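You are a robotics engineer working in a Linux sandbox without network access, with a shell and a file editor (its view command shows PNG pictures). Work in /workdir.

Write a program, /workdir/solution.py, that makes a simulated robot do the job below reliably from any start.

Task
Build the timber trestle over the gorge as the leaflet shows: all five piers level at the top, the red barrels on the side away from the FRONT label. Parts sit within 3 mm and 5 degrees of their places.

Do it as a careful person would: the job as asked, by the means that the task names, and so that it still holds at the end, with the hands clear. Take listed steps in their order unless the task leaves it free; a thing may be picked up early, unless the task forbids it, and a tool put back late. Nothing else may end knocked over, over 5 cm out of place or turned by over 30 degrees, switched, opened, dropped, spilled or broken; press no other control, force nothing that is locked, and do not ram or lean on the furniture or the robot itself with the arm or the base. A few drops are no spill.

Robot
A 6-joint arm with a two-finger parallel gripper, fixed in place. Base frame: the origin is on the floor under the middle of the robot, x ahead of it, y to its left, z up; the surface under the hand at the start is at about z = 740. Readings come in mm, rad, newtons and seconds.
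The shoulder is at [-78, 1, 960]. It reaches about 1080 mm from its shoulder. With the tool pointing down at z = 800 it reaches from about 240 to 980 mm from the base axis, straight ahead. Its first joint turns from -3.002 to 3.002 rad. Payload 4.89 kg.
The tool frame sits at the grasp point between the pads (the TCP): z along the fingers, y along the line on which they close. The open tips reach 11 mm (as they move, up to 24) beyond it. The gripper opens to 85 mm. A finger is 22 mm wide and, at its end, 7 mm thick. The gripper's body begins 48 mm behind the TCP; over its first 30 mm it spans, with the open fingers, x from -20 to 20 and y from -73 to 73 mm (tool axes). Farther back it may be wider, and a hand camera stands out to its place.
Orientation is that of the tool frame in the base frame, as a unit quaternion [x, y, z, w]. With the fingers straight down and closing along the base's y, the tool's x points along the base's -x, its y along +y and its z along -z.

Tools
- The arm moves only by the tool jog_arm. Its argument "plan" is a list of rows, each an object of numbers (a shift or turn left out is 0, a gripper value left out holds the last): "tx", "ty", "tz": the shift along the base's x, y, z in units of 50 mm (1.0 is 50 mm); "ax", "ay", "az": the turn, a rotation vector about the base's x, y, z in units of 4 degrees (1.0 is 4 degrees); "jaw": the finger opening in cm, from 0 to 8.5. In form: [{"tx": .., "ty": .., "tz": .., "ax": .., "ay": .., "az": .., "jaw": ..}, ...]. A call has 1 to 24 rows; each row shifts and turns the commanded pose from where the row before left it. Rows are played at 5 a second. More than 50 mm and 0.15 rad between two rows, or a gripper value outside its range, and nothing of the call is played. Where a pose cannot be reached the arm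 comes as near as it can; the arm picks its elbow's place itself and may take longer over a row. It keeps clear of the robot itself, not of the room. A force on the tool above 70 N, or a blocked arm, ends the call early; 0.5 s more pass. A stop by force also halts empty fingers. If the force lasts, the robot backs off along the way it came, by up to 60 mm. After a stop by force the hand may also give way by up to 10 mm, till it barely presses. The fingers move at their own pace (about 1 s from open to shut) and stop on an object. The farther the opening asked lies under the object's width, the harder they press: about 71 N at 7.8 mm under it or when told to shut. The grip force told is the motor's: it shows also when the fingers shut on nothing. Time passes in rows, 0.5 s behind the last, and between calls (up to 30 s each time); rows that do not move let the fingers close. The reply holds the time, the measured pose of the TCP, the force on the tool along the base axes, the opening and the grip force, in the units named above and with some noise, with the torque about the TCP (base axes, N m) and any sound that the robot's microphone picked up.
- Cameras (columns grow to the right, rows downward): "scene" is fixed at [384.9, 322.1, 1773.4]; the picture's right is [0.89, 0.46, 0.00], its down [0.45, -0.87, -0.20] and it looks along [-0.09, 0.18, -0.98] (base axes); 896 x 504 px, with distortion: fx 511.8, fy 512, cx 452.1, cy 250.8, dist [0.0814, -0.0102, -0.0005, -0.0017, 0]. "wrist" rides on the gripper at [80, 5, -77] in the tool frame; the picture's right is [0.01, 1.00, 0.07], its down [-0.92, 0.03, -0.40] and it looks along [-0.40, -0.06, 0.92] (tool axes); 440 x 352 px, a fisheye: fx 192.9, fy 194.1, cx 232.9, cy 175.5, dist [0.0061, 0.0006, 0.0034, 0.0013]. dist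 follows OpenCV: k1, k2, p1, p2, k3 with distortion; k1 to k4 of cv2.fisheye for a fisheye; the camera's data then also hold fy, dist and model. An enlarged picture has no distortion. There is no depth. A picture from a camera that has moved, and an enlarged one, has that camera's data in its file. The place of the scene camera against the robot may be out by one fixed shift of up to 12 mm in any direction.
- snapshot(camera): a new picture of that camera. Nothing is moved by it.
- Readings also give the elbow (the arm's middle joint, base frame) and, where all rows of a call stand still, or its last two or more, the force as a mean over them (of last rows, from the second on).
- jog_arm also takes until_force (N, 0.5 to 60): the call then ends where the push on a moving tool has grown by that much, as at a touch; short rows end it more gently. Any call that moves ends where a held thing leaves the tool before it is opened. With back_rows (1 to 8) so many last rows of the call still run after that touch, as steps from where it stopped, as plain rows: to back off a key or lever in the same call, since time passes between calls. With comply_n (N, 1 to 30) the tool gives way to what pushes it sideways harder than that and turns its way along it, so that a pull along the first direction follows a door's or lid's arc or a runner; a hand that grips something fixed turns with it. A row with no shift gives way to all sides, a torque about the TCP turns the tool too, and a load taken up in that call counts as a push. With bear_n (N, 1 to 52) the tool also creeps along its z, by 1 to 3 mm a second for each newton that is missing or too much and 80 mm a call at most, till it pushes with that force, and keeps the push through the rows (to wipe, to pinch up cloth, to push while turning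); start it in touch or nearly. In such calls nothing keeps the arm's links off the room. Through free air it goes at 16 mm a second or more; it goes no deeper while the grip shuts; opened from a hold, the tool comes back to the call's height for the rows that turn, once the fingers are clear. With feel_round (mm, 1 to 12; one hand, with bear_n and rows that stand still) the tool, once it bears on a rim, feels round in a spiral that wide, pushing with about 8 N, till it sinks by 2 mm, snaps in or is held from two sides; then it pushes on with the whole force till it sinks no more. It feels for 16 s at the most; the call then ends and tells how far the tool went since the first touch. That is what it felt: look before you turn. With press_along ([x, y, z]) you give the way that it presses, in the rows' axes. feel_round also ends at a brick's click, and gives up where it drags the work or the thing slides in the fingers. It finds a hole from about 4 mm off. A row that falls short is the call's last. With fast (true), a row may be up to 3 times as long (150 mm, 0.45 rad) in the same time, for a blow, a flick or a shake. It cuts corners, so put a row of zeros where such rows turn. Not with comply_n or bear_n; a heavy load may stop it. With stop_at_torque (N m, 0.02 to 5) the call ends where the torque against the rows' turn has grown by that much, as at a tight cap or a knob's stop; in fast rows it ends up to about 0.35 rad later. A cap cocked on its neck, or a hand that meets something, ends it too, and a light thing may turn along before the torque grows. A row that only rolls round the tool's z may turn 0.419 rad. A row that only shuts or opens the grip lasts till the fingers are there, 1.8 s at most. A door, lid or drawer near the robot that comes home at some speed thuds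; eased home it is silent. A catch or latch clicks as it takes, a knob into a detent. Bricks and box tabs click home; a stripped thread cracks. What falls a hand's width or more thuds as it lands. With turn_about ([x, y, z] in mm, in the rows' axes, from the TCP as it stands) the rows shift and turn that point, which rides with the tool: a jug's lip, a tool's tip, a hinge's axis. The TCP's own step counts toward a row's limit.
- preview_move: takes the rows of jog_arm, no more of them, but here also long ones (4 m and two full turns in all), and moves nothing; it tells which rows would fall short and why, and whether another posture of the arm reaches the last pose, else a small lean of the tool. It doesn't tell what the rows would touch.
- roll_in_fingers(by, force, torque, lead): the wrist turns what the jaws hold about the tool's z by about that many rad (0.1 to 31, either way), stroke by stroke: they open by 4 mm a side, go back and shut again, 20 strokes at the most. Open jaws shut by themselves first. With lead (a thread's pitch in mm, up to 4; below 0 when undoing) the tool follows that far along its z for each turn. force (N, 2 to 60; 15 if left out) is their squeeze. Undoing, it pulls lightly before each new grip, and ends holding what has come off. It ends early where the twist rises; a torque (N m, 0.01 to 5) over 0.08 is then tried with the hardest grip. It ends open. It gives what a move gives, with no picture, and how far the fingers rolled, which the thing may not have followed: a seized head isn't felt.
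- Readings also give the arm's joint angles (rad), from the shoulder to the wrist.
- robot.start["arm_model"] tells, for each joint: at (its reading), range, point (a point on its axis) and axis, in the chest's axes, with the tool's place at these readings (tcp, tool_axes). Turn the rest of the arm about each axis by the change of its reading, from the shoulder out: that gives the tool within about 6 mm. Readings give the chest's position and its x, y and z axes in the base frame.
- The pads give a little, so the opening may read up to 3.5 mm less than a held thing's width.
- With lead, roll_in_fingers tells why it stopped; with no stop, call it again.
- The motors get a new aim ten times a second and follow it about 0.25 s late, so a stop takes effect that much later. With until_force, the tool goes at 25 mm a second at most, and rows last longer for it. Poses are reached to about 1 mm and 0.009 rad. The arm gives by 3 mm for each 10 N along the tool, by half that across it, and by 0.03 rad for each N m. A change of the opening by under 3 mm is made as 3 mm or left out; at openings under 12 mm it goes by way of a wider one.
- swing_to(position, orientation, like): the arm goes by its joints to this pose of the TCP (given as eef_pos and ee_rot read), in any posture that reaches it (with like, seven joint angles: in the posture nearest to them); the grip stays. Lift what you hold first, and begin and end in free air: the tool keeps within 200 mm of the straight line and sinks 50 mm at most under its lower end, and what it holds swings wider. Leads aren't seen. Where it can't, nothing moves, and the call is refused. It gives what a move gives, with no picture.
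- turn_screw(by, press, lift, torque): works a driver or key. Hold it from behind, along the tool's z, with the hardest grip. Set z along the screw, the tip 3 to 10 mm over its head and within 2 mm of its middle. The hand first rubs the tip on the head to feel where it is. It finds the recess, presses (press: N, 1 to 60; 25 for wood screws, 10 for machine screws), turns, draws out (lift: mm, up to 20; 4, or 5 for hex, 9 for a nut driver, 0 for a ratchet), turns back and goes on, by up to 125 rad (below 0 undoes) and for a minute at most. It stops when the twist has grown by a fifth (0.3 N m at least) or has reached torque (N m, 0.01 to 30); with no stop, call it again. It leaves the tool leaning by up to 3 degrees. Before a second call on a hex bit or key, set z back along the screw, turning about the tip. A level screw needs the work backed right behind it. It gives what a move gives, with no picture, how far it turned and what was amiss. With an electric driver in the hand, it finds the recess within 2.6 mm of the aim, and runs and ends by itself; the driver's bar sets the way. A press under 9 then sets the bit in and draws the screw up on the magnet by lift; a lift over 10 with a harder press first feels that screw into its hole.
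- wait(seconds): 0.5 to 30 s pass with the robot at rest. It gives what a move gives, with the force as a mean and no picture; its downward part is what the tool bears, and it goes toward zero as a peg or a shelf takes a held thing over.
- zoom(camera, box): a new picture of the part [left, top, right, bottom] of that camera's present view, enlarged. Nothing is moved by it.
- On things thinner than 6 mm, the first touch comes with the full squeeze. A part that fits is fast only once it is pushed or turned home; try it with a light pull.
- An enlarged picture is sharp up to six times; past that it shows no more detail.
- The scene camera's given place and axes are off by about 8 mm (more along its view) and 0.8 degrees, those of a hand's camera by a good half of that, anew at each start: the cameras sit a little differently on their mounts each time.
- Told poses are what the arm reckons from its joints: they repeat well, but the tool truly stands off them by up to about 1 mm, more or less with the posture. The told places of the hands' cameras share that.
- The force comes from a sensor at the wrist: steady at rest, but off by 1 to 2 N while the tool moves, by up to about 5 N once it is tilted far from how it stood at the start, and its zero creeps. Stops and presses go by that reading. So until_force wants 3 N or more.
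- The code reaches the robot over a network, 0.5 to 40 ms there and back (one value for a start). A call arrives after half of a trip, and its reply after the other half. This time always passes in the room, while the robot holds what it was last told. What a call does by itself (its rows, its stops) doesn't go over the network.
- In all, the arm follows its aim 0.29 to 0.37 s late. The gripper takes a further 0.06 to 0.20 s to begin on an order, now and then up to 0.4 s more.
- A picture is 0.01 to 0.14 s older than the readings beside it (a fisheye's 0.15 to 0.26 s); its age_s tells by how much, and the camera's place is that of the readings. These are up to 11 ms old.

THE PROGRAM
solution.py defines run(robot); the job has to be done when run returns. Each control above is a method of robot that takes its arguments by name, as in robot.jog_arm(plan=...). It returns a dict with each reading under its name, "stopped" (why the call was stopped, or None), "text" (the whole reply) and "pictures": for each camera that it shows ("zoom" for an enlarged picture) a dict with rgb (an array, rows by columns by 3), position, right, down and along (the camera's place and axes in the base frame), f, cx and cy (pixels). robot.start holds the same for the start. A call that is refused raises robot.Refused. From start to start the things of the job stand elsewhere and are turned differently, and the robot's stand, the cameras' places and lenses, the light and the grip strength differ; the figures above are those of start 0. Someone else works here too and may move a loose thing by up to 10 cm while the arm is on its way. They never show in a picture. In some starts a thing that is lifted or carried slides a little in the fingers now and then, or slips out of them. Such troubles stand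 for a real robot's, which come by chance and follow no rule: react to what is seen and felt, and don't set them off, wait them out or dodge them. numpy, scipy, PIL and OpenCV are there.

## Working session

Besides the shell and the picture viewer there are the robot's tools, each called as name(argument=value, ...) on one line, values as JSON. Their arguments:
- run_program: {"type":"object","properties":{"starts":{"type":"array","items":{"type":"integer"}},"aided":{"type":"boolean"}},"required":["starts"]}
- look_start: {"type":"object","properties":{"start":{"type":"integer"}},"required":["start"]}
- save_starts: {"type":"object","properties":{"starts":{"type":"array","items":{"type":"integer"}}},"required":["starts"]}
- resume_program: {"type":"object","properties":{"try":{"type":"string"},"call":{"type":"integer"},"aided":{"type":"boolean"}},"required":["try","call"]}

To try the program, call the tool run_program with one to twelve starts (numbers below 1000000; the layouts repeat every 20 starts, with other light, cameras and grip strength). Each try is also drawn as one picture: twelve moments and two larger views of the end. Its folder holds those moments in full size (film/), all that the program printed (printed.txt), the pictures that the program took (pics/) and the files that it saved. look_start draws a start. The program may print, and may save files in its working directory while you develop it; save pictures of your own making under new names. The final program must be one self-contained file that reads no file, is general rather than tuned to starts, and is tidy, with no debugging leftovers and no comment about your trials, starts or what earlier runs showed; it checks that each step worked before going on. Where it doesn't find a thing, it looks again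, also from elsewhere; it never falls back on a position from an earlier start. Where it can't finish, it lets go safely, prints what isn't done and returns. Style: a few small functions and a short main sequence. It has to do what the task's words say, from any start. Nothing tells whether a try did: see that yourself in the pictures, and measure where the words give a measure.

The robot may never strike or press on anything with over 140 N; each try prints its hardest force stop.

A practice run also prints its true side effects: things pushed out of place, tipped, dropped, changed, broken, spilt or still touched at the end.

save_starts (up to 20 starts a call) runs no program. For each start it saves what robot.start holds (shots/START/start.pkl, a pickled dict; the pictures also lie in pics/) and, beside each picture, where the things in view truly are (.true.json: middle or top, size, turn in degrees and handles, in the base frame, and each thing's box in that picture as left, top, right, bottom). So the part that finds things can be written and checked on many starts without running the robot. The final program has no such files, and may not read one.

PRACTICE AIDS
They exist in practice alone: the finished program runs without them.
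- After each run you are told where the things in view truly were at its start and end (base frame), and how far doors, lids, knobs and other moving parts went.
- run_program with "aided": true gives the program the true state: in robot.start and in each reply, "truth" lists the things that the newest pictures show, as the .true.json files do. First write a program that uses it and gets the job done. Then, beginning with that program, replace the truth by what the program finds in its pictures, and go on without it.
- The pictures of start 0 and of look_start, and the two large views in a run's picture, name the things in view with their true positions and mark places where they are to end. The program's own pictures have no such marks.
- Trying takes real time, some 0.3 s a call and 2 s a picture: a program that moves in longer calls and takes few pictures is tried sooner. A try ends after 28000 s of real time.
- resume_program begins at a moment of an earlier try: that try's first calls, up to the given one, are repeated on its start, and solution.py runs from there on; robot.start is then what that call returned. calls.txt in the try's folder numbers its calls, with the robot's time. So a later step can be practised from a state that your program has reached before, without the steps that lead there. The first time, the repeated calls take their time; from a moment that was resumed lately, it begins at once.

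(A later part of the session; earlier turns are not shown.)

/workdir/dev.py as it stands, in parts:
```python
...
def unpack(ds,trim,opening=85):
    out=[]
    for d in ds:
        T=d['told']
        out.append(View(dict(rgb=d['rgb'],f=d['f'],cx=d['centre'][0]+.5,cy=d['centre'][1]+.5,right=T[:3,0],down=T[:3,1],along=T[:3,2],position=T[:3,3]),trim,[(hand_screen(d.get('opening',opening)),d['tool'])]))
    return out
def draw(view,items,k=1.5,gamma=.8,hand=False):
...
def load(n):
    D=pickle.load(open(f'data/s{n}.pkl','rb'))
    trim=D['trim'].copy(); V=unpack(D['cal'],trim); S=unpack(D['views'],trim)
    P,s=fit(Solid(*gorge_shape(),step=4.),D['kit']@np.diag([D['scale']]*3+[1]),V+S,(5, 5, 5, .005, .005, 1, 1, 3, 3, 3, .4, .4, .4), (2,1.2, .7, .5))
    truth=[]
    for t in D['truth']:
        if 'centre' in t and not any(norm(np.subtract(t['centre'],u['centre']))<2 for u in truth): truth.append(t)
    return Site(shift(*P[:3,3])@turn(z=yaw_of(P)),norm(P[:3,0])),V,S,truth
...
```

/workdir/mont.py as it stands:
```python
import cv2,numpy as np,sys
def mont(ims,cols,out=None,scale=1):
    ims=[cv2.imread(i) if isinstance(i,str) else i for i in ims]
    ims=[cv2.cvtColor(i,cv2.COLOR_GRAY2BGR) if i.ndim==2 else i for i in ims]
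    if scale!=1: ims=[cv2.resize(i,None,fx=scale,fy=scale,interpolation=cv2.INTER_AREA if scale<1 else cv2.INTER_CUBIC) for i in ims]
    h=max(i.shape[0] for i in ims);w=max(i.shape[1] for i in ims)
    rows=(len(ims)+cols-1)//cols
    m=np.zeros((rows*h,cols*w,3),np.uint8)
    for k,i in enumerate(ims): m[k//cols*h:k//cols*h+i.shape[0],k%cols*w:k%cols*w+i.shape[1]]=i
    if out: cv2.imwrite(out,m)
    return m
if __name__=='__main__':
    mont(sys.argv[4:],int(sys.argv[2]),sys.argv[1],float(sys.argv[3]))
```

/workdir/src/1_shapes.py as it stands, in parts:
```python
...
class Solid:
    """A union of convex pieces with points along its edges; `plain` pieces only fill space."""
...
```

View /workdir/runs/011_start11/film.png

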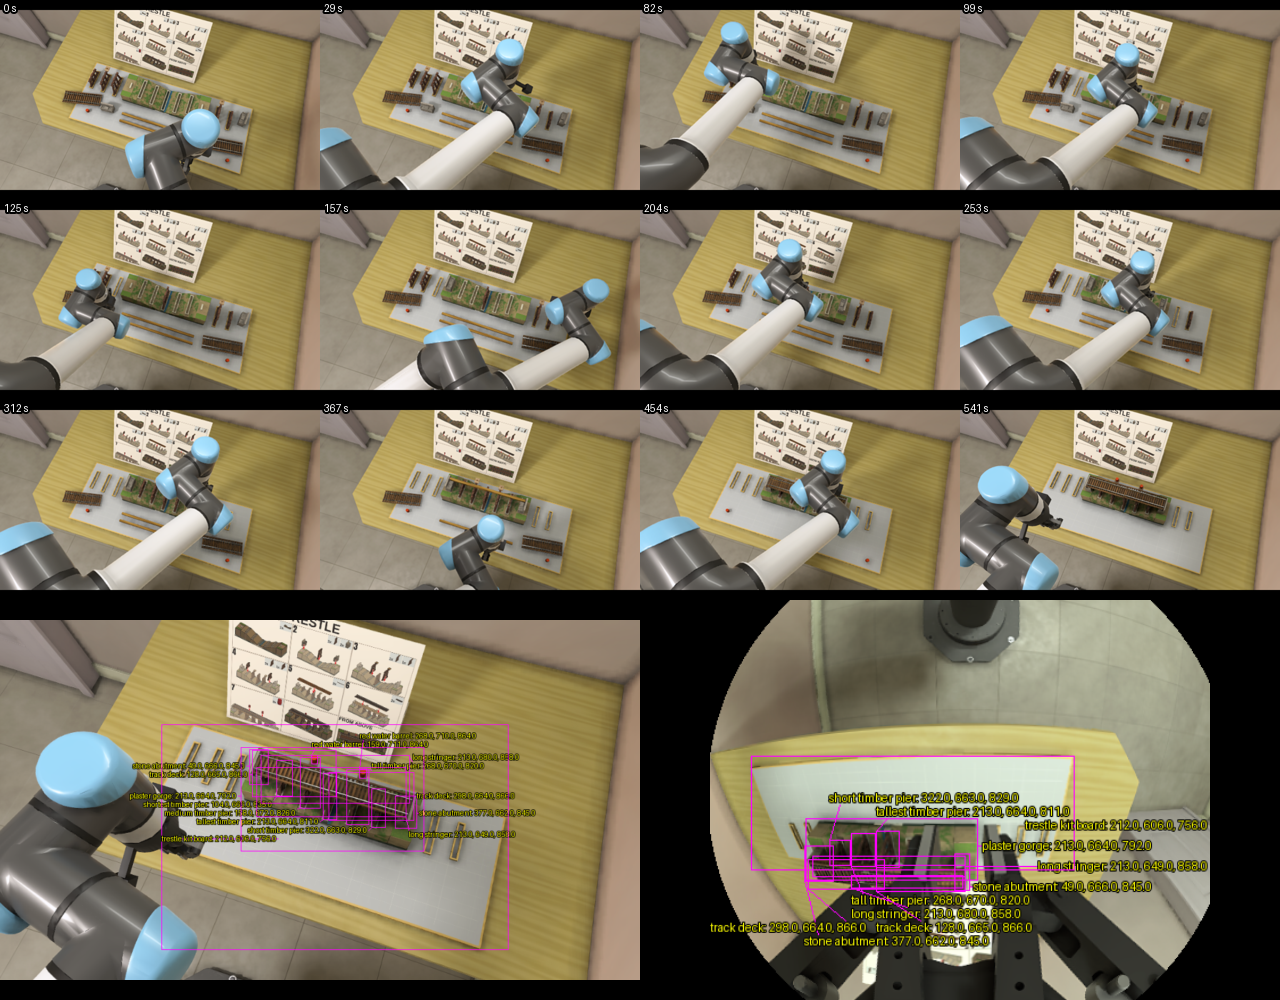

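```bash
cd /workdir && cat >> dev.py <<'E'
def load_note(run,n):
    D=pickle.load(open(f'runs/{run}/n{n:03d}.pkl','rb'))
    return unpack(D['views'],D['trim']),[(Solid(a,b),p) for a,b,p in D['bodies']]
E
cat > sn.py <<'E'
from dev import *
ims=[]
k=float(sys.argv[2])
for n in map(int,sys.argv[3:]):
    V,B=load_note(sys.argv[1],n)
    for v in V:
        im=draw(v,B,k,hand=True); cv2.putText(im,str(n),(5,20),0,.7,(0,255,0),2); ims.append(im)
mont(ims,min(len(ims),int(2000/440/k)),'v/a.png')
E
python3 sn.py 011_start0 1.1 2 3 20 21 40 41
```

```text
(no output)
```

View /workdir/v/a.png

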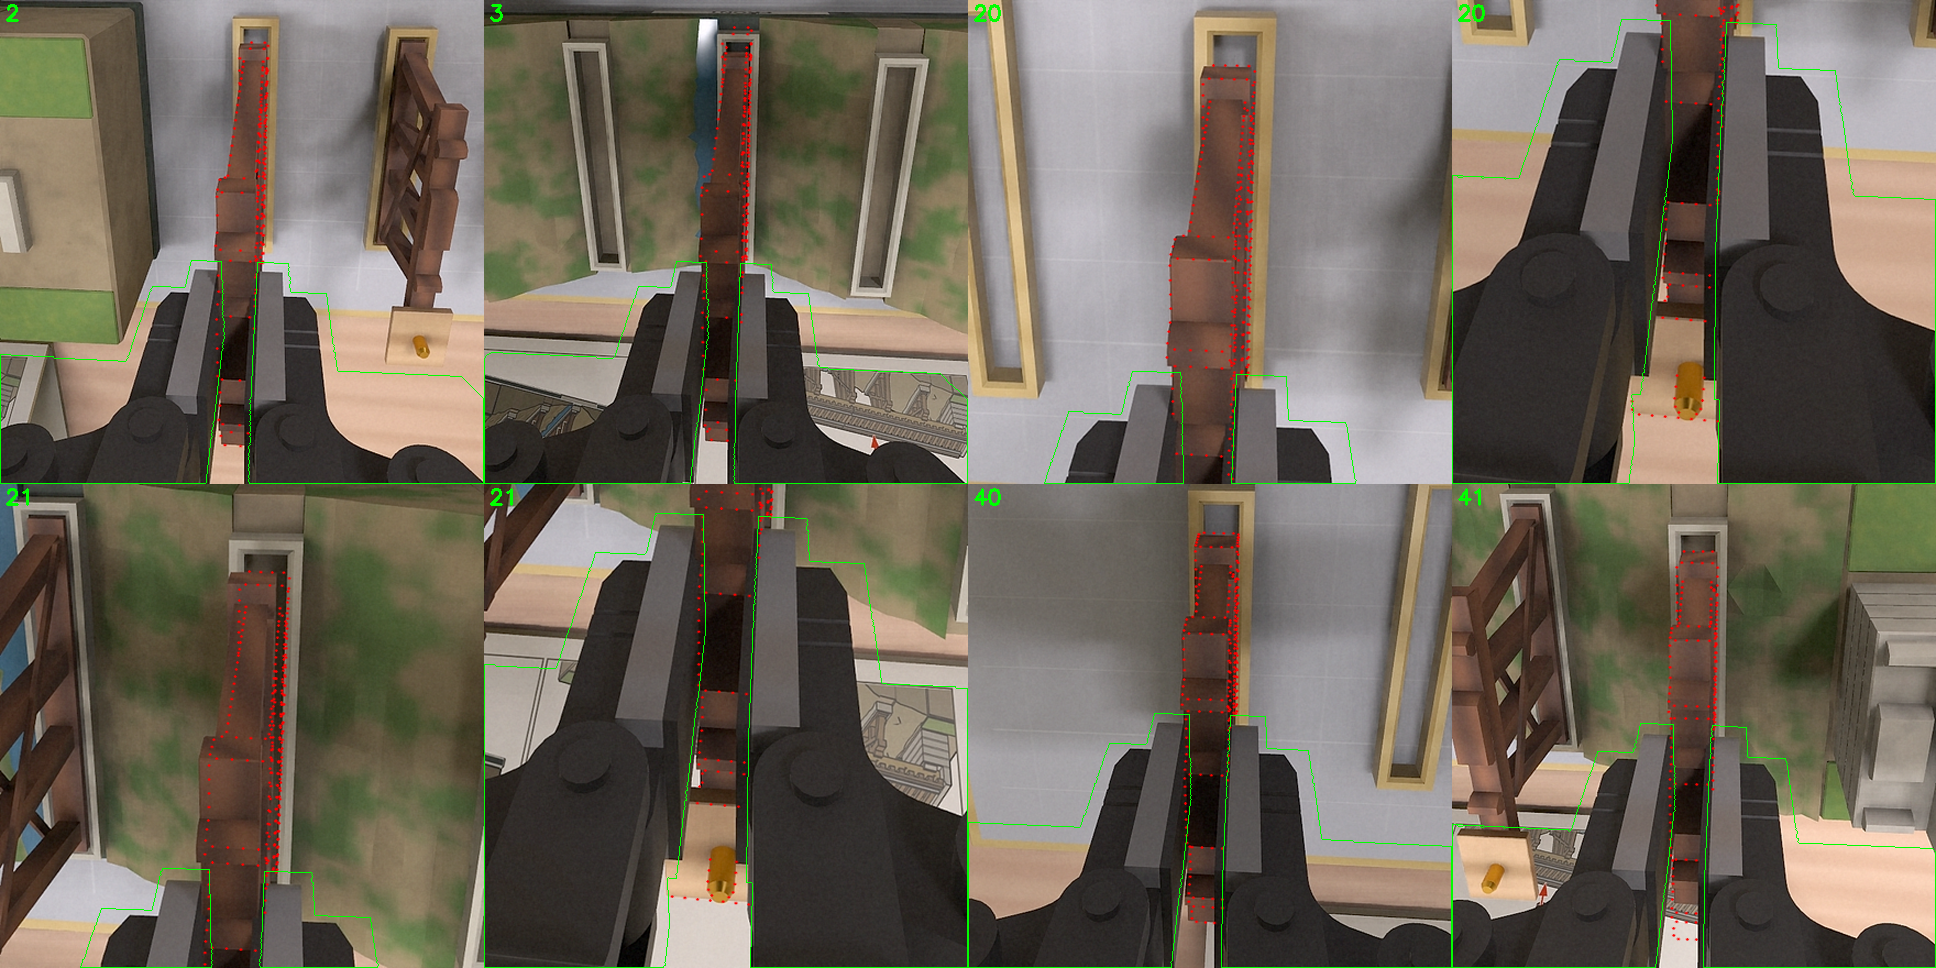

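```bash
cd /workdir && cat build.sh && cat src/0_dev.py src/1_shapes.py src/2_vision.py
```

```text
#!/bin/bash
cd /workdir
if [ "$1" = final ]; then cat src/[1-9]*.py | grep -v '#DEV' > solution.py; else cat src/[0-9]*.py > solution.py; fi
python3 -c "import ast;ast.parse(open('solution.py').read())" && wc -l solution.py
import time, pickle  #DEV
T0, NOTES = time.time(), []  #DEV
def note(tag, views, bodies, text):  #DEV
    NOTES.append(tag); n = len(NOTES); print('  [%d] %s %s' % (n, tag, text))  #DEV
    pickle.dump(dict(views=[dict(rgb=v.rgb, f=v.f, centre=v.centre, told=v.told, tool=v.screens[0][1], opening=v.opening) for v in views], trim=views[0].trim if views else None, bodies=[(s.pieces[:len(s.shown)], s.pieces[len(s.shown):], p) for s, p in bodies]), open('n%03d.pkl' % n, 'wb'))  #DEV
"""Builds the timber trestle over the gorge.

Every part is found by fitting its shape to the edges in hand-camera pictures. It is measured
again in the fingers, set down under a force limit and checked in its place.
Lengths are in mm; poses are 4x4 matrices. The kit's frame lies on the board under the middle of
the gorge, with x along the bridge and y away from the FRONT label.
"""
from collections import Counter
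from dataclasses import dataclass
from functools import cached_property, lru_cache
from itertools import product

import cv2
import numpy as np
from numpy.linalg import inv, norm
from scipy.optimize import linprog
from scipy.spatial import ConvexHull
from scipy.spatial.transform import Rotation


# ---------------------------------------------------------------- poses

def shift(x=0., y=0., z=0.):
    pose = np.eye(4)
    pose[:3, 3] = x, y, z
    return pose


def turn(x=0., y=0., z=0.):
    """The turn by a rotation vector in degrees."""
    pose = np.eye(4)
    pose[:3, :3] = cv2.Rodrigues(np.radians([x, y, z]))[0]
    return pose


def turn_of(pose):
    return Rotation.from_matrix(pose[:3, :3]).as_rotvec(degrees=True)


def yaw_of(pose):
    return np.degrees(np.arctan2(pose[1, 0] - pose[0, 1], pose[0, 0] + pose[1, 1]))


def tilt_of(pose):
    return np.degrees(np.arctan2(norm(pose[:2, 2]), pose[2, 2]))


def apply(pose, points):
    return np.asarray(points) @ pose[:3, :3].T + pose[:3, 3]


def unit(vectors):
    return vectors / np.maximum(norm(vectors, axis=-1, keepdims=True), 1e-9)


def grid(*axes):
    return np.stack(np.meshgrid(*axes, indexing='ij'), -1).reshape(-1, len(axes)).astype(float)


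X, Y, Z = np.eye(3)
DOWN = turn(y=180)
LOG = []  #DEV


# ---------------------------------------------------------------- shapes

class Solid:
    """A union of convex pieces with points along its edges; `plain` pieces only fill space."""

    def __init__(self, pieces, plain=(), scale=1., step=2.):
        self.pieces = [scale * piece for piece in (*pieces, *plain)]
        self.hulls = [ConvexHull(piece) for piece in self.pieces]
        self.shown, self.step = self.hulls[:len(pieces)], step
        planes = [np.unique(hull.equations.round(4), axis=0) for hull in self.hulls]
        self.planes = np.vstack(planes).astype(np.float32)
        self.faces = [slice(end - len(own), end) for own, end in zip(planes, np.cumsum([len(own) for own in planes]))]
        points = np.vstack(self.pieces)
        self.corners = points[ConvexHull(points).vertices]
        self.middle = (points.min(0) + points.max(0)) / 2
        self.radius = norm(points - self.middle, axis=1).max()

    def heights(self, points):
        return self.planes[:, :3] @ points.T.astype(np.float32) + self.planes[:, 3:]

    def contains(self, points):
        heights = self.heights(points)
        return np.any([heights[faces].max(0) < 0 for faces in self.faces], 0)

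    def hides(self, points, eye):
        """Which points have some of the solid between them and the eye."""
        near, far = self.heights(points) + .05, self.heights(eye[None]) + .05
        cut = near / np.where(near == far, 1e-6, near - far)
        enter, leave = cut * (near >= far), 1 + (cut - 1) * (near < far)
        return np.any([enter[faces].max(0, initial=0) < leave[faces].min(0, initial=1) for faces in self.faces], 0)

    @cached_property
    def edges(self):
        """Rows of a point, its edge's direction and the normals of the two faces beside it."""
        rows = []
        for hull in self.shown:
            for (face, k), other in np.ndenumerate(hull.neighbors):
                left, right = hull.equations[[face, other], :3]
                if face < other and left @ right < .9999:
                    a, b = hull.points[np.delete(hull.simplices[face], k)]
                    count = round(norm(b - a) / self.step)
                    rows += [(a + (b - a) * (i + .5) / count, unit(b - a), left, right) for i in range(count)]
        at, _, left, right = np.transpose(rows, (1, 0, 2))
        buried = self.contains(at + .1 * left - .02 * right) | self.contains(at + .1 * right - .02 * left)
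        return np.array(rows)[~buried]

    @cached_property
    def merit(self):
        """How much each edge point counts: more where few run its way, as at the ends of a beam."""
        way = abs(self.edges[:, 1]).argmax(1)
        return np.bincount(way)[way] ** -.6

    @cached_property
    def skin(self):
        """Rows of a point and its normal, spread over the faces."""
        corners = np.vstack([hull.points[hull.simplices] for hull in self.shown])
        normals = np.vstack([hull.equations[:, :3] for hull in self.shown])
        area = norm(np.cross(corners[:, 1] - corners[:, 0], corners[:, 2] - corners[:, 0]), axis=1)
        random = np.random.default_rng(0)
        pick = random.choice(len(area), 500, p=area / area.sum())
        at = np.einsum('ij,ijk->ik', random.dirichlet(np.ones(3), len(pick)), corners[pick])
        return np.stack([at, normals[pick]], 1)[~self.contains(at + .1 * normals[pick])]

    @cached_property
    def points(self):
        return np.vstack([self.corners, self.edges[:, 0], self.skin[:, 0]])


def box(x, y, z):
    """A box from three ranges; a single number is half of a centred range."""
    return grid(*[(-side, side) if np.isscalar(side) else side for side in (x, y, z)])


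def prism(xs, outline):
    return np.array([(x, y, z) for x in xs for y, z in outline], float)


def lathe(profile, sides):
    angles = np.arange(sides) * 2 * np.pi / sides
    return np.array([(r * np.cos(a), r * np.sin(a), z) for a in angles for r, z in profile])


def frame(x, width, length, profile):
    """Four mitred walls; the profile lists (inset, height)."""
    sides = [[(x + s * (width - d), e * (length - d), z) for d, z in profile for e in (-1, 1)] for s in (-1, 1)]
    ends = [[(x + e * (width - d), s * (length - d), z) for d, z in profile for e in (-1, 1)] for s in (-1, 1)]
    return list(np.array(sides + ends))


def lugs(xs, z):
    """The three blocks that make the stringers' two notches."""
    return [prism(xs, [(a, z), (b, z), (a, z + 1.7), (b, z + 1.7), (a + 1.6, z + 4.6), (b - 1.6, z + 4.6)])
            for a, b in ((-27.1, -21.4), (-10.6, 10.6), (21.4, 27.1))]


# The kit at its nominal size. A pier's rank runs from 0 (shortest) to 4 (tallest).
SOCKET_X = (-112, 112, -56, 56, 0)
HOLDER_X = (305, -365, -305, 245, -245)
KEY_X, BANK_Z, CAP_Z, PIN_Y = 168, 66, 98, 47
BOARD = box(400, (-214.5, 95.5), (-9, 0))


def pier_height(rank):
    return 40 + 12 * rank


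def pier_shape(rank):
    top, spread, platform = pier_height(rank), 1.68 * rank, rank in (2, 3)
    pieces = [box(4, (-36, 56 if platform else 36), (top - 6.7, top)), box(4.55, 41.7 + spread, (0, 10))]
    for side in (-1, 1):
        for high, low in ((27, 34.7 + spread), (11, 11)):
            post = [(side * y + d, z) for y, z in ((high, top - 6.7), (low, 10)) for d in (-3.2, 3.2)]
            pieces.append(prism((-3.2, 3.2), post))
        ends = np.array([(-side * 30, top - 9.9), (side * (36.6 + spread), 13.7)])
        across = unit(ends[1] - ends[0])[::-1] * (1.8, -1.8)
        pieces.append(prism((side * 3.2, side * 4.4), [*(ends + across), *(ends - across)]))
    if platform:
        pieces += [box(10, (35, 59), (top, top + 3)), lathe([(2.2, 3), (2.2, 8.5), (1.2, 9.7)], 10) + (0, PIN_Y, top)]
    return pieces + lugs((-4, 4), top), []


def abutment_shape():
    wall = np.vstack([box((-13, -6), 29, (31.6, 45.5)), box((-13, -8), 29, (48.5,))])
    return [box(13, 29, (0, 31.6)), wall] + lugs((-1, 11), 32), [box(12.5, 28.5, (31, 32))]


def stringer_shape():
    return [prism((-173, 173), [(-5, 12), (5, 12), (-5, 1), (5, 1), (-4, 0), (4, 0)])], []


def deck_shape():
    ties = [box((x - 2.5, x + 2.5), 28.5, (5, 9.3)) for x in np.linspace(-84, 84, 19)]
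    guards = [box(86.5, (side * 24.5, side * 28.5), (9.3, 12.8)) for side in (-1, 1)]
    rails = [box(86.4, (side * 15.9, side * 17.9), (9.3, 13.3)) for side in (-1, 1)]
    return ties + guards + rails + [box(78, 10.5, (0, 5))], []


def barrel_shape():
    return [lathe([(6.4, 0), (7.15, 4), (7.15, 15), (6.4, 19)], 20)], []


def gorge_shape():
    pieces, ground = [box(200, 57.8, (0, 11))], [(-153, BANK_Z), (153, BANK_Z)]
    for rank, x in enumerate(SOCKET_X):
        floor = CAP_Z - pier_height(rank)
        profile = [(0, floor), (0, floor + 9), (1.9, floor + 9), (3.3, floor + 7.5), (3.3, floor)]
        pieces += frame(x, 8, 45.2 + 1.68 * rank, profile)
        ground += [(x - 9, floor + 2), (x + 9, floor + 2)]
    for side in (-1, 1):
        key = np.vstack([box(4, 14, (0, 5)), box(2.8, 12.8, (6.3,))]) + (side * KEY_X, 0, BANK_Z)
        pieces += [key, box((side * 153.3, side * 198.7), 56.5, (11, BANK_Z + .2))]
    ground.sort()
    slopes = [np.vstack([box((x,), 56.5, (0, z)) for x, z in pair]) for pair in zip(ground, ground[1:])]
    return pieces, slopes


def holders_shape():
    profile = [(0, 0), (0, 8), (3, 8), (3, 0)]
    return [wall for rank, x in enumerate(HOLDER_X) for wall in frame(x, 9, 46.3 + 1.68 * rank, profile)], []


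def tip_reach(opening):
    """How far the finger tips lie beyond the TCP."""
    return np.sqrt(57 ** 2 - (opening / 2 - 6) ** 2) - 32.8


@lru_cache(None)
def hand_solid(opening):
    """The gripper and its cameras in the tool frame, for a whole number of mm between the pads."""
    y, z = opening / 2, tip_reach(opening)
    knuckle = box(19.5, (y + 1, y + 31), (z - 56, z - 39))
    finger = [box(11, (y, y + 7), (z - 39, z)), box(8, (y + 7, y + 15), (z - 39, z - 6)),
              np.vstack([knuckle, box(19.5, (6, 68), (-98, -82))])]
    body = [box(20, 38, (-95, -48)), lathe([(44, -85), (44, -150)], 8), lathe([(55, -150), (55, -260)], 8)]
    cameras = [np.vstack([box((66, 104), (-10, 20), (-108, -69)), box((35,), 8, (-135, -115))]),
               box((-72, -30), 20, (-128, -82))]
    return Solid(finger + [piece * (1, -1, 1) for piece in finger] + body + cameras, step=3.)


@lru_cache(None)
def hand_screen(opening):
    """The pieces of the hand that stand in its own camera's view."""
    return Solid(hand_solid(opening).pieces[:7])


# ---------------------------------------------------------------- seeing

def sample(image, pixels):
    pixels = pixels.astype(np.float32)
    return cv2.remap(image, pixels[..., 0], pixels[..., 1], cv2.INTER_LINEAR, borderMode=cv2.BORDER_REPLICATE)


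def edge_tensor(rgb):
    """Each pixel's gradient products xx, xy and yy."""
    image = cv2.GaussianBlur(np.sqrt(rgb.astype(np.float32) + 8), (0, 0), .6)
    gx, gy = cv2.Scharr(image, -1, 1, 0) / 32, cv2.Scharr(image, -1, 0, 1) / 32
    return cv2.GaussianBlur(np.stack([(gx * gx).sum(2), (gx * gy).sum(2), (gy * gy).sum(2)], -1), (0, 0), .7)


def edge_energy(tensor, tx, ty):
    """The squared strength of edges that run along the unit direction (tx, ty)."""
    along = tensor[..., 0] * tx * tx + 2 * tensor[..., 1] * tx * ty + tensor[..., 2] * ty * ty
    return np.maximum(tensor[..., 0] + tensor[..., 2] - 6 * along, 0)


class View:
    """An undistorted picture. `trim` is the camera's true pose in the frame of its told one."""

    def __init__(self, picture, trim=np.eye(4), screens=()):
        self.rgb, self.f, self.trim, self.screens = picture['rgb'], picture['f'], trim, list(screens)
        self.centre = np.array([picture['cx'], picture['cy']]) - .5
        axes = np.transpose([picture['right'], picture['down'], picture['along']])
        self.told = shift(*picture['position']) @ turn(*turn_of(axes))
        self.tensor = edge_tensor(self.rgb)
        self.noise = .04 + 6 * np.percentile(self.tensor[..., 0] + self.tensor[..., 2], 30)
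        self.tensor /= self.noise

    @property
    def pose(self):
        return self.told @ self.trim

    @property
    def eye(self):
        return self.pose[:3, 3]

    def unhidden(self, screens):
        """The mask of the pixels that show none of the (solid, pose) screens."""
        mask = np.ones(self.rgb.shape[:2], np.uint8)
        for solid, pose in (*self.screens, *screens):
            for piece in solid.pieces:
                outline = self.project(apply(pose, piece)).clip(-2e4, 2e4).round().astype(np.int32)
                cv2.fillConvexPoly(mask, cv2.convexHull(outline), 0)
        return mask

    def project(self, points):
        local = apply(inv(self.pose), points)
        return local[..., :2] / np.maximum(local[..., 2:], 1) * self.f + self.centre

    def frames(self, points):
        pixels = self.project(points)
        return ((pixels > 2) & (pixels < np.array(self.rgb.shape[1::-1]) - 3)).all(-1)

    def sees(self, points, screens=(), among=True):
        """Which points are in the picture and behind none of the (solid, pose) screens."""
        seen, eye = self.frames(points) & among, self.eye
        rays = unit(points - eye)
        for solid, pose in (*self.screens, *screens) if seen.any() else ():
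            middle = apply(pose, solid.middle) - eye
            near = seen & (middle @ middle - (rays @ middle) ** 2 < solid.radius ** 2)
            if near.any():
                seen[near] = ~solid.hides(apply(inv(pose), points[near]), apply(inv(pose), eye))
        return seen

    def outline(self, solid, pose, screens):
        """The numbers of the solid's edge points that should show in the picture."""
        at = apply(pose, solid.edges[:, 0])
        index = np.flatnonzero(self.frames(at))
        sight = unit(apply(inv(pose), self.eye) - solid.edges[index, 0])
        along, left, right = np.einsum('ijk,ik->ji', solid.edges[index, 1:], sight)
        sharp = (solid.edges[index, 2] * solid.edges[index, 3]).sum(1) < .75
        index = index[((left * right < 0) | (left > 0) & (right > 0) & sharp) & (abs(along) < .96)]
        index = index[::len(index) // 700 + 1]
        return index[self.sees(at[index], [(solid, pose), *screens])]

    def on_level(self, pixels, z):
        rays = np.c_[(pixels - self.centre) / self.f, np.ones(len(pixels))] @ self.pose[:3, :3].T
        return self.eye + rays * ((z - self.eye[2]) / rays[:, 2:])


def edges_near(view, at, along, blur):
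    """For each edge point: the normal of its line of sight, the tolerance, and the offsets along that
    normal and the strengths of the picture's edges near it."""
    normal, pixels = unit(np.cross(at - view.eye, along)), view.project(at)
    across, tangent = view.project(at + normal) - pixels, unit(view.project(at + .1 * along) - pixels)
    pixel = 1 / np.median(norm(across, axis=1))
    blur, step = max(blur, pixel), .7 * pixel
    offsets = step * np.arange(-int(3.5 * blur / step) - 1, int(3.5 * blur / step) + 2)
    tensor = sample(view.tensor, pixels[:, None] + offsets[:, None] * across[:, None])
    energy = edge_energy(tensor, tangent[:, :1], tangent[:, 1:])
    before, here, after = energy[:, :-2], energy[:, 1:-1], energy[:, 2:]
    strength = ((here > before) & (here >= after)) * here / (here + 1)
    offset = offsets[1:-1] + step * np.clip((before - after) / np.minimum(before - 2 * here + after, -1e-9), -1, 1) / 2
    best = np.argpartition(-strength * np.exp(-(offset / blur) ** 2 / 8), 5, axis=1)[:, :5]
    return normal, np.full(len(at), blur), np.take_along_axis(offset, best, 1), np.take_along_axis(strength, best, 1)


def fit(solid, pose, views, spread, blurs=(3, 2, 1.2, .7, .4), screens=(), axes=np.eye(4)):
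    """Moves a solid onto the pictures' edges; gives its pose and the share of its edges found.

    `spread` is how far it may be off: three shifts and three turns (degrees) along `axes`, and
    optionally its size (per cent) and six more for the camera's trim, which is changed in place."""
    if not views:
        return pose, 0.
    spread, trim = np.array(spread, float), views[0].trim.copy()
    count, state = len(spread), np.zeros(13)
    pivot = shift(*apply(pose, solid.middle)) @ turn(*turn_of(axes))
    start, support, corners = inv(pivot) @ pose, 0., np.inf
    for blur in blurs:
        if abs(apply(pose, solid.corners) - corners).max() > 1.5:
            outlines, corners = [view.outline(solid, pose, screens) for view in views], apply(pose, solid.corners)
        rows = []
        for view, index in zip(views, outlines):
            if len(index):
                at = apply(pose, solid.edges[index, 0])
                normal, *matches = edges_near(view, at, unit(solid.edges[index, 1] @ pose[:3, :3].T), blur)
                lever, camera = at - apply(pose, solid.middle), view.pose[:3, :3]
                slopes = np.c_[normal @ pivot[:3, :3], np.radians(np.cross(lever, normal)) @ pivot[:3, :3],
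                               (lever * normal).sum(1) / 100,
                               -normal @ camera, -np.radians(np.cross(at - view.eye, normal)) @ camera]
                rows.append((slopes[:, :count], solid.merit[index], *matches))
        if sum(len(row[0]) for row in rows) < 12:
            return pose, 0.
        slopes, merit, width, offset, strength = map(np.concatenate, zip(*rows))
        change = np.zeros(count)
        for _ in range(10):
            odds = strength * np.exp(-((offset - (slopes @ change)[:, None]) / width[:, None]) ** 2 / 2)
            weight = min(.3, 3 / len(slopes) ** .5) / width ** 2 / (odds.sum(1) + .3)
            change = np.linalg.solve(slopes.T * (weight * odds.sum(1)) @ slopes + np.diag(spread ** -2),
                                     slopes.T @ (weight * (odds * offset).sum(1)) - state[:count] / spread ** 2)
        state[:count] += change
        pose = pivot @ shift(*state[:3]) @ turn(*state[3:6]) @ np.diag([1 + state[6] / 100] * 3 + [1]) @ start
        views[0].trim[:] = trim @ shift(*state[7:10]) @ turn(*state[10:])
        support = np.average(odds.max(1), weights=merit)
    return pose, support


class EdgeMap:
    """The edges seen from one place, by direction, laid out on the level planes of a frame."""

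    def __init__(self, views, frame, low, high, cell, screens=()):
        self.frame, self.cell = frame @ shift(*low), cell
        self.size = tuple((np.subtract(high, low) / cell).astype(int).tolist())
        self.eye, self.layers = apply(inv(self.frame), views[0].eye), {}
        fine, angles = (2 * self.size[0], 2 * self.size[1]), np.arange(12) * np.pi / 12
        self.edges, square = np.zeros((12, *self.size[::-1]), np.float32), grid((4, 400), (4, 400))
        for view in views:
            spots = apply(inv(self.frame), view.on_level(square, frame[2, 3]))[:, :2] / cell * 2 + .5
            warp = cv2.getPerspectiveTransform(square.astype(np.float32), spots.astype(np.float32))
            tensor = edge_tensor(cv2.warpPerspective(view.rgb, warp, fine)) / view.noise
            tensor *= cv2.erode(cv2.warpPerspective(view.unhidden(screens), warp, fine), np.ones((7, 7)))[..., None]
            for edges, angle in zip(self.edges, angles):
                energy = edge_energy(tensor, float(np.cos(angle)), float(np.sin(angle)))
                strength = cv2.GaussianBlur(cv2.dilate(energy / (energy + 1), None), (0, 0), 1)
                np.maximum(edges, cv2.resize(strength, self.size, interpolation=cv2.INTER_AREA), out=edges)
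        self.edges -= [.5 * cv2.blur(edges, (11, 11)) for edges in self.edges]

    def layer(self, z, direction):
        if (z, direction) not in self.layers:
            size = 1 - z / self.eye[2]
            warp = np.c_[size * np.eye(2), self.eye[:2] / self.cell * (1 - size) + 120]
            self.layers[z, direction] = cv2.warpAffine(self.edges[direction], warp, (self.size[0] + 240, self.size[1] + 240))
        return self.layers[z, direction]

    def search(self, solid, rest, yaws, count):
        """The best few (score, pose) of a solid that lies in the pose `rest`, turned within `yaws`."""
        at, along = apply(rest, solid.edges[:, 0]), solid.edges[:, 1] @ rest[:3, :3].T
        on_top = (abs(along[:, 2]) < .3) & ~solid.hides(solid.edges[:, 0], apply(inv(rest), (3, 2, 3000)))
        pick = np.searchsorted(np.cumsum(solid.merit * on_top), np.arange(.5, 90) / 90 * (solid.merit @ on_top))
        at, slant = at[pick], np.degrees(np.arctan2(along[pick, 1], along[pick, 0]))
        heights, (width, height) = (3 * (at[:, 2] / 3).round()).tolist(), self.size
        best, best_yaw = np.zeros((2, height, width), np.float32)
        for yaw in np.arange(*yaws, np.degrees(1.5 * self.cell / norm(at[:, :2], axis=1).max())):
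            cells = ((apply(turn(z=yaw), at)[:, :2] / self.cell).round().astype(int) + 120).tolist()
            total = np.zeros_like(best)
            for (x, y), z, direction in zip(cells, heights, ((slant + yaw) / 15).round().astype(int) % 12):
                total += self.layer(z, direction)[y:y + height, x:x + width]
            best_yaw[total > best], best = yaw, np.maximum(best, total)
        peaks = np.argwhere((best == cv2.dilate(best, np.ones((9, 9)))) & (best > 0))
        return [(best[y, x] / len(at), self.frame @ shift(x * self.cell, y * self.cell) @ turn(z=best_yaw[y, x]) @ rest)
                for y, x in sorted(peaks, key=lambda peak: -best[tuple(peak)])[:count]]
```

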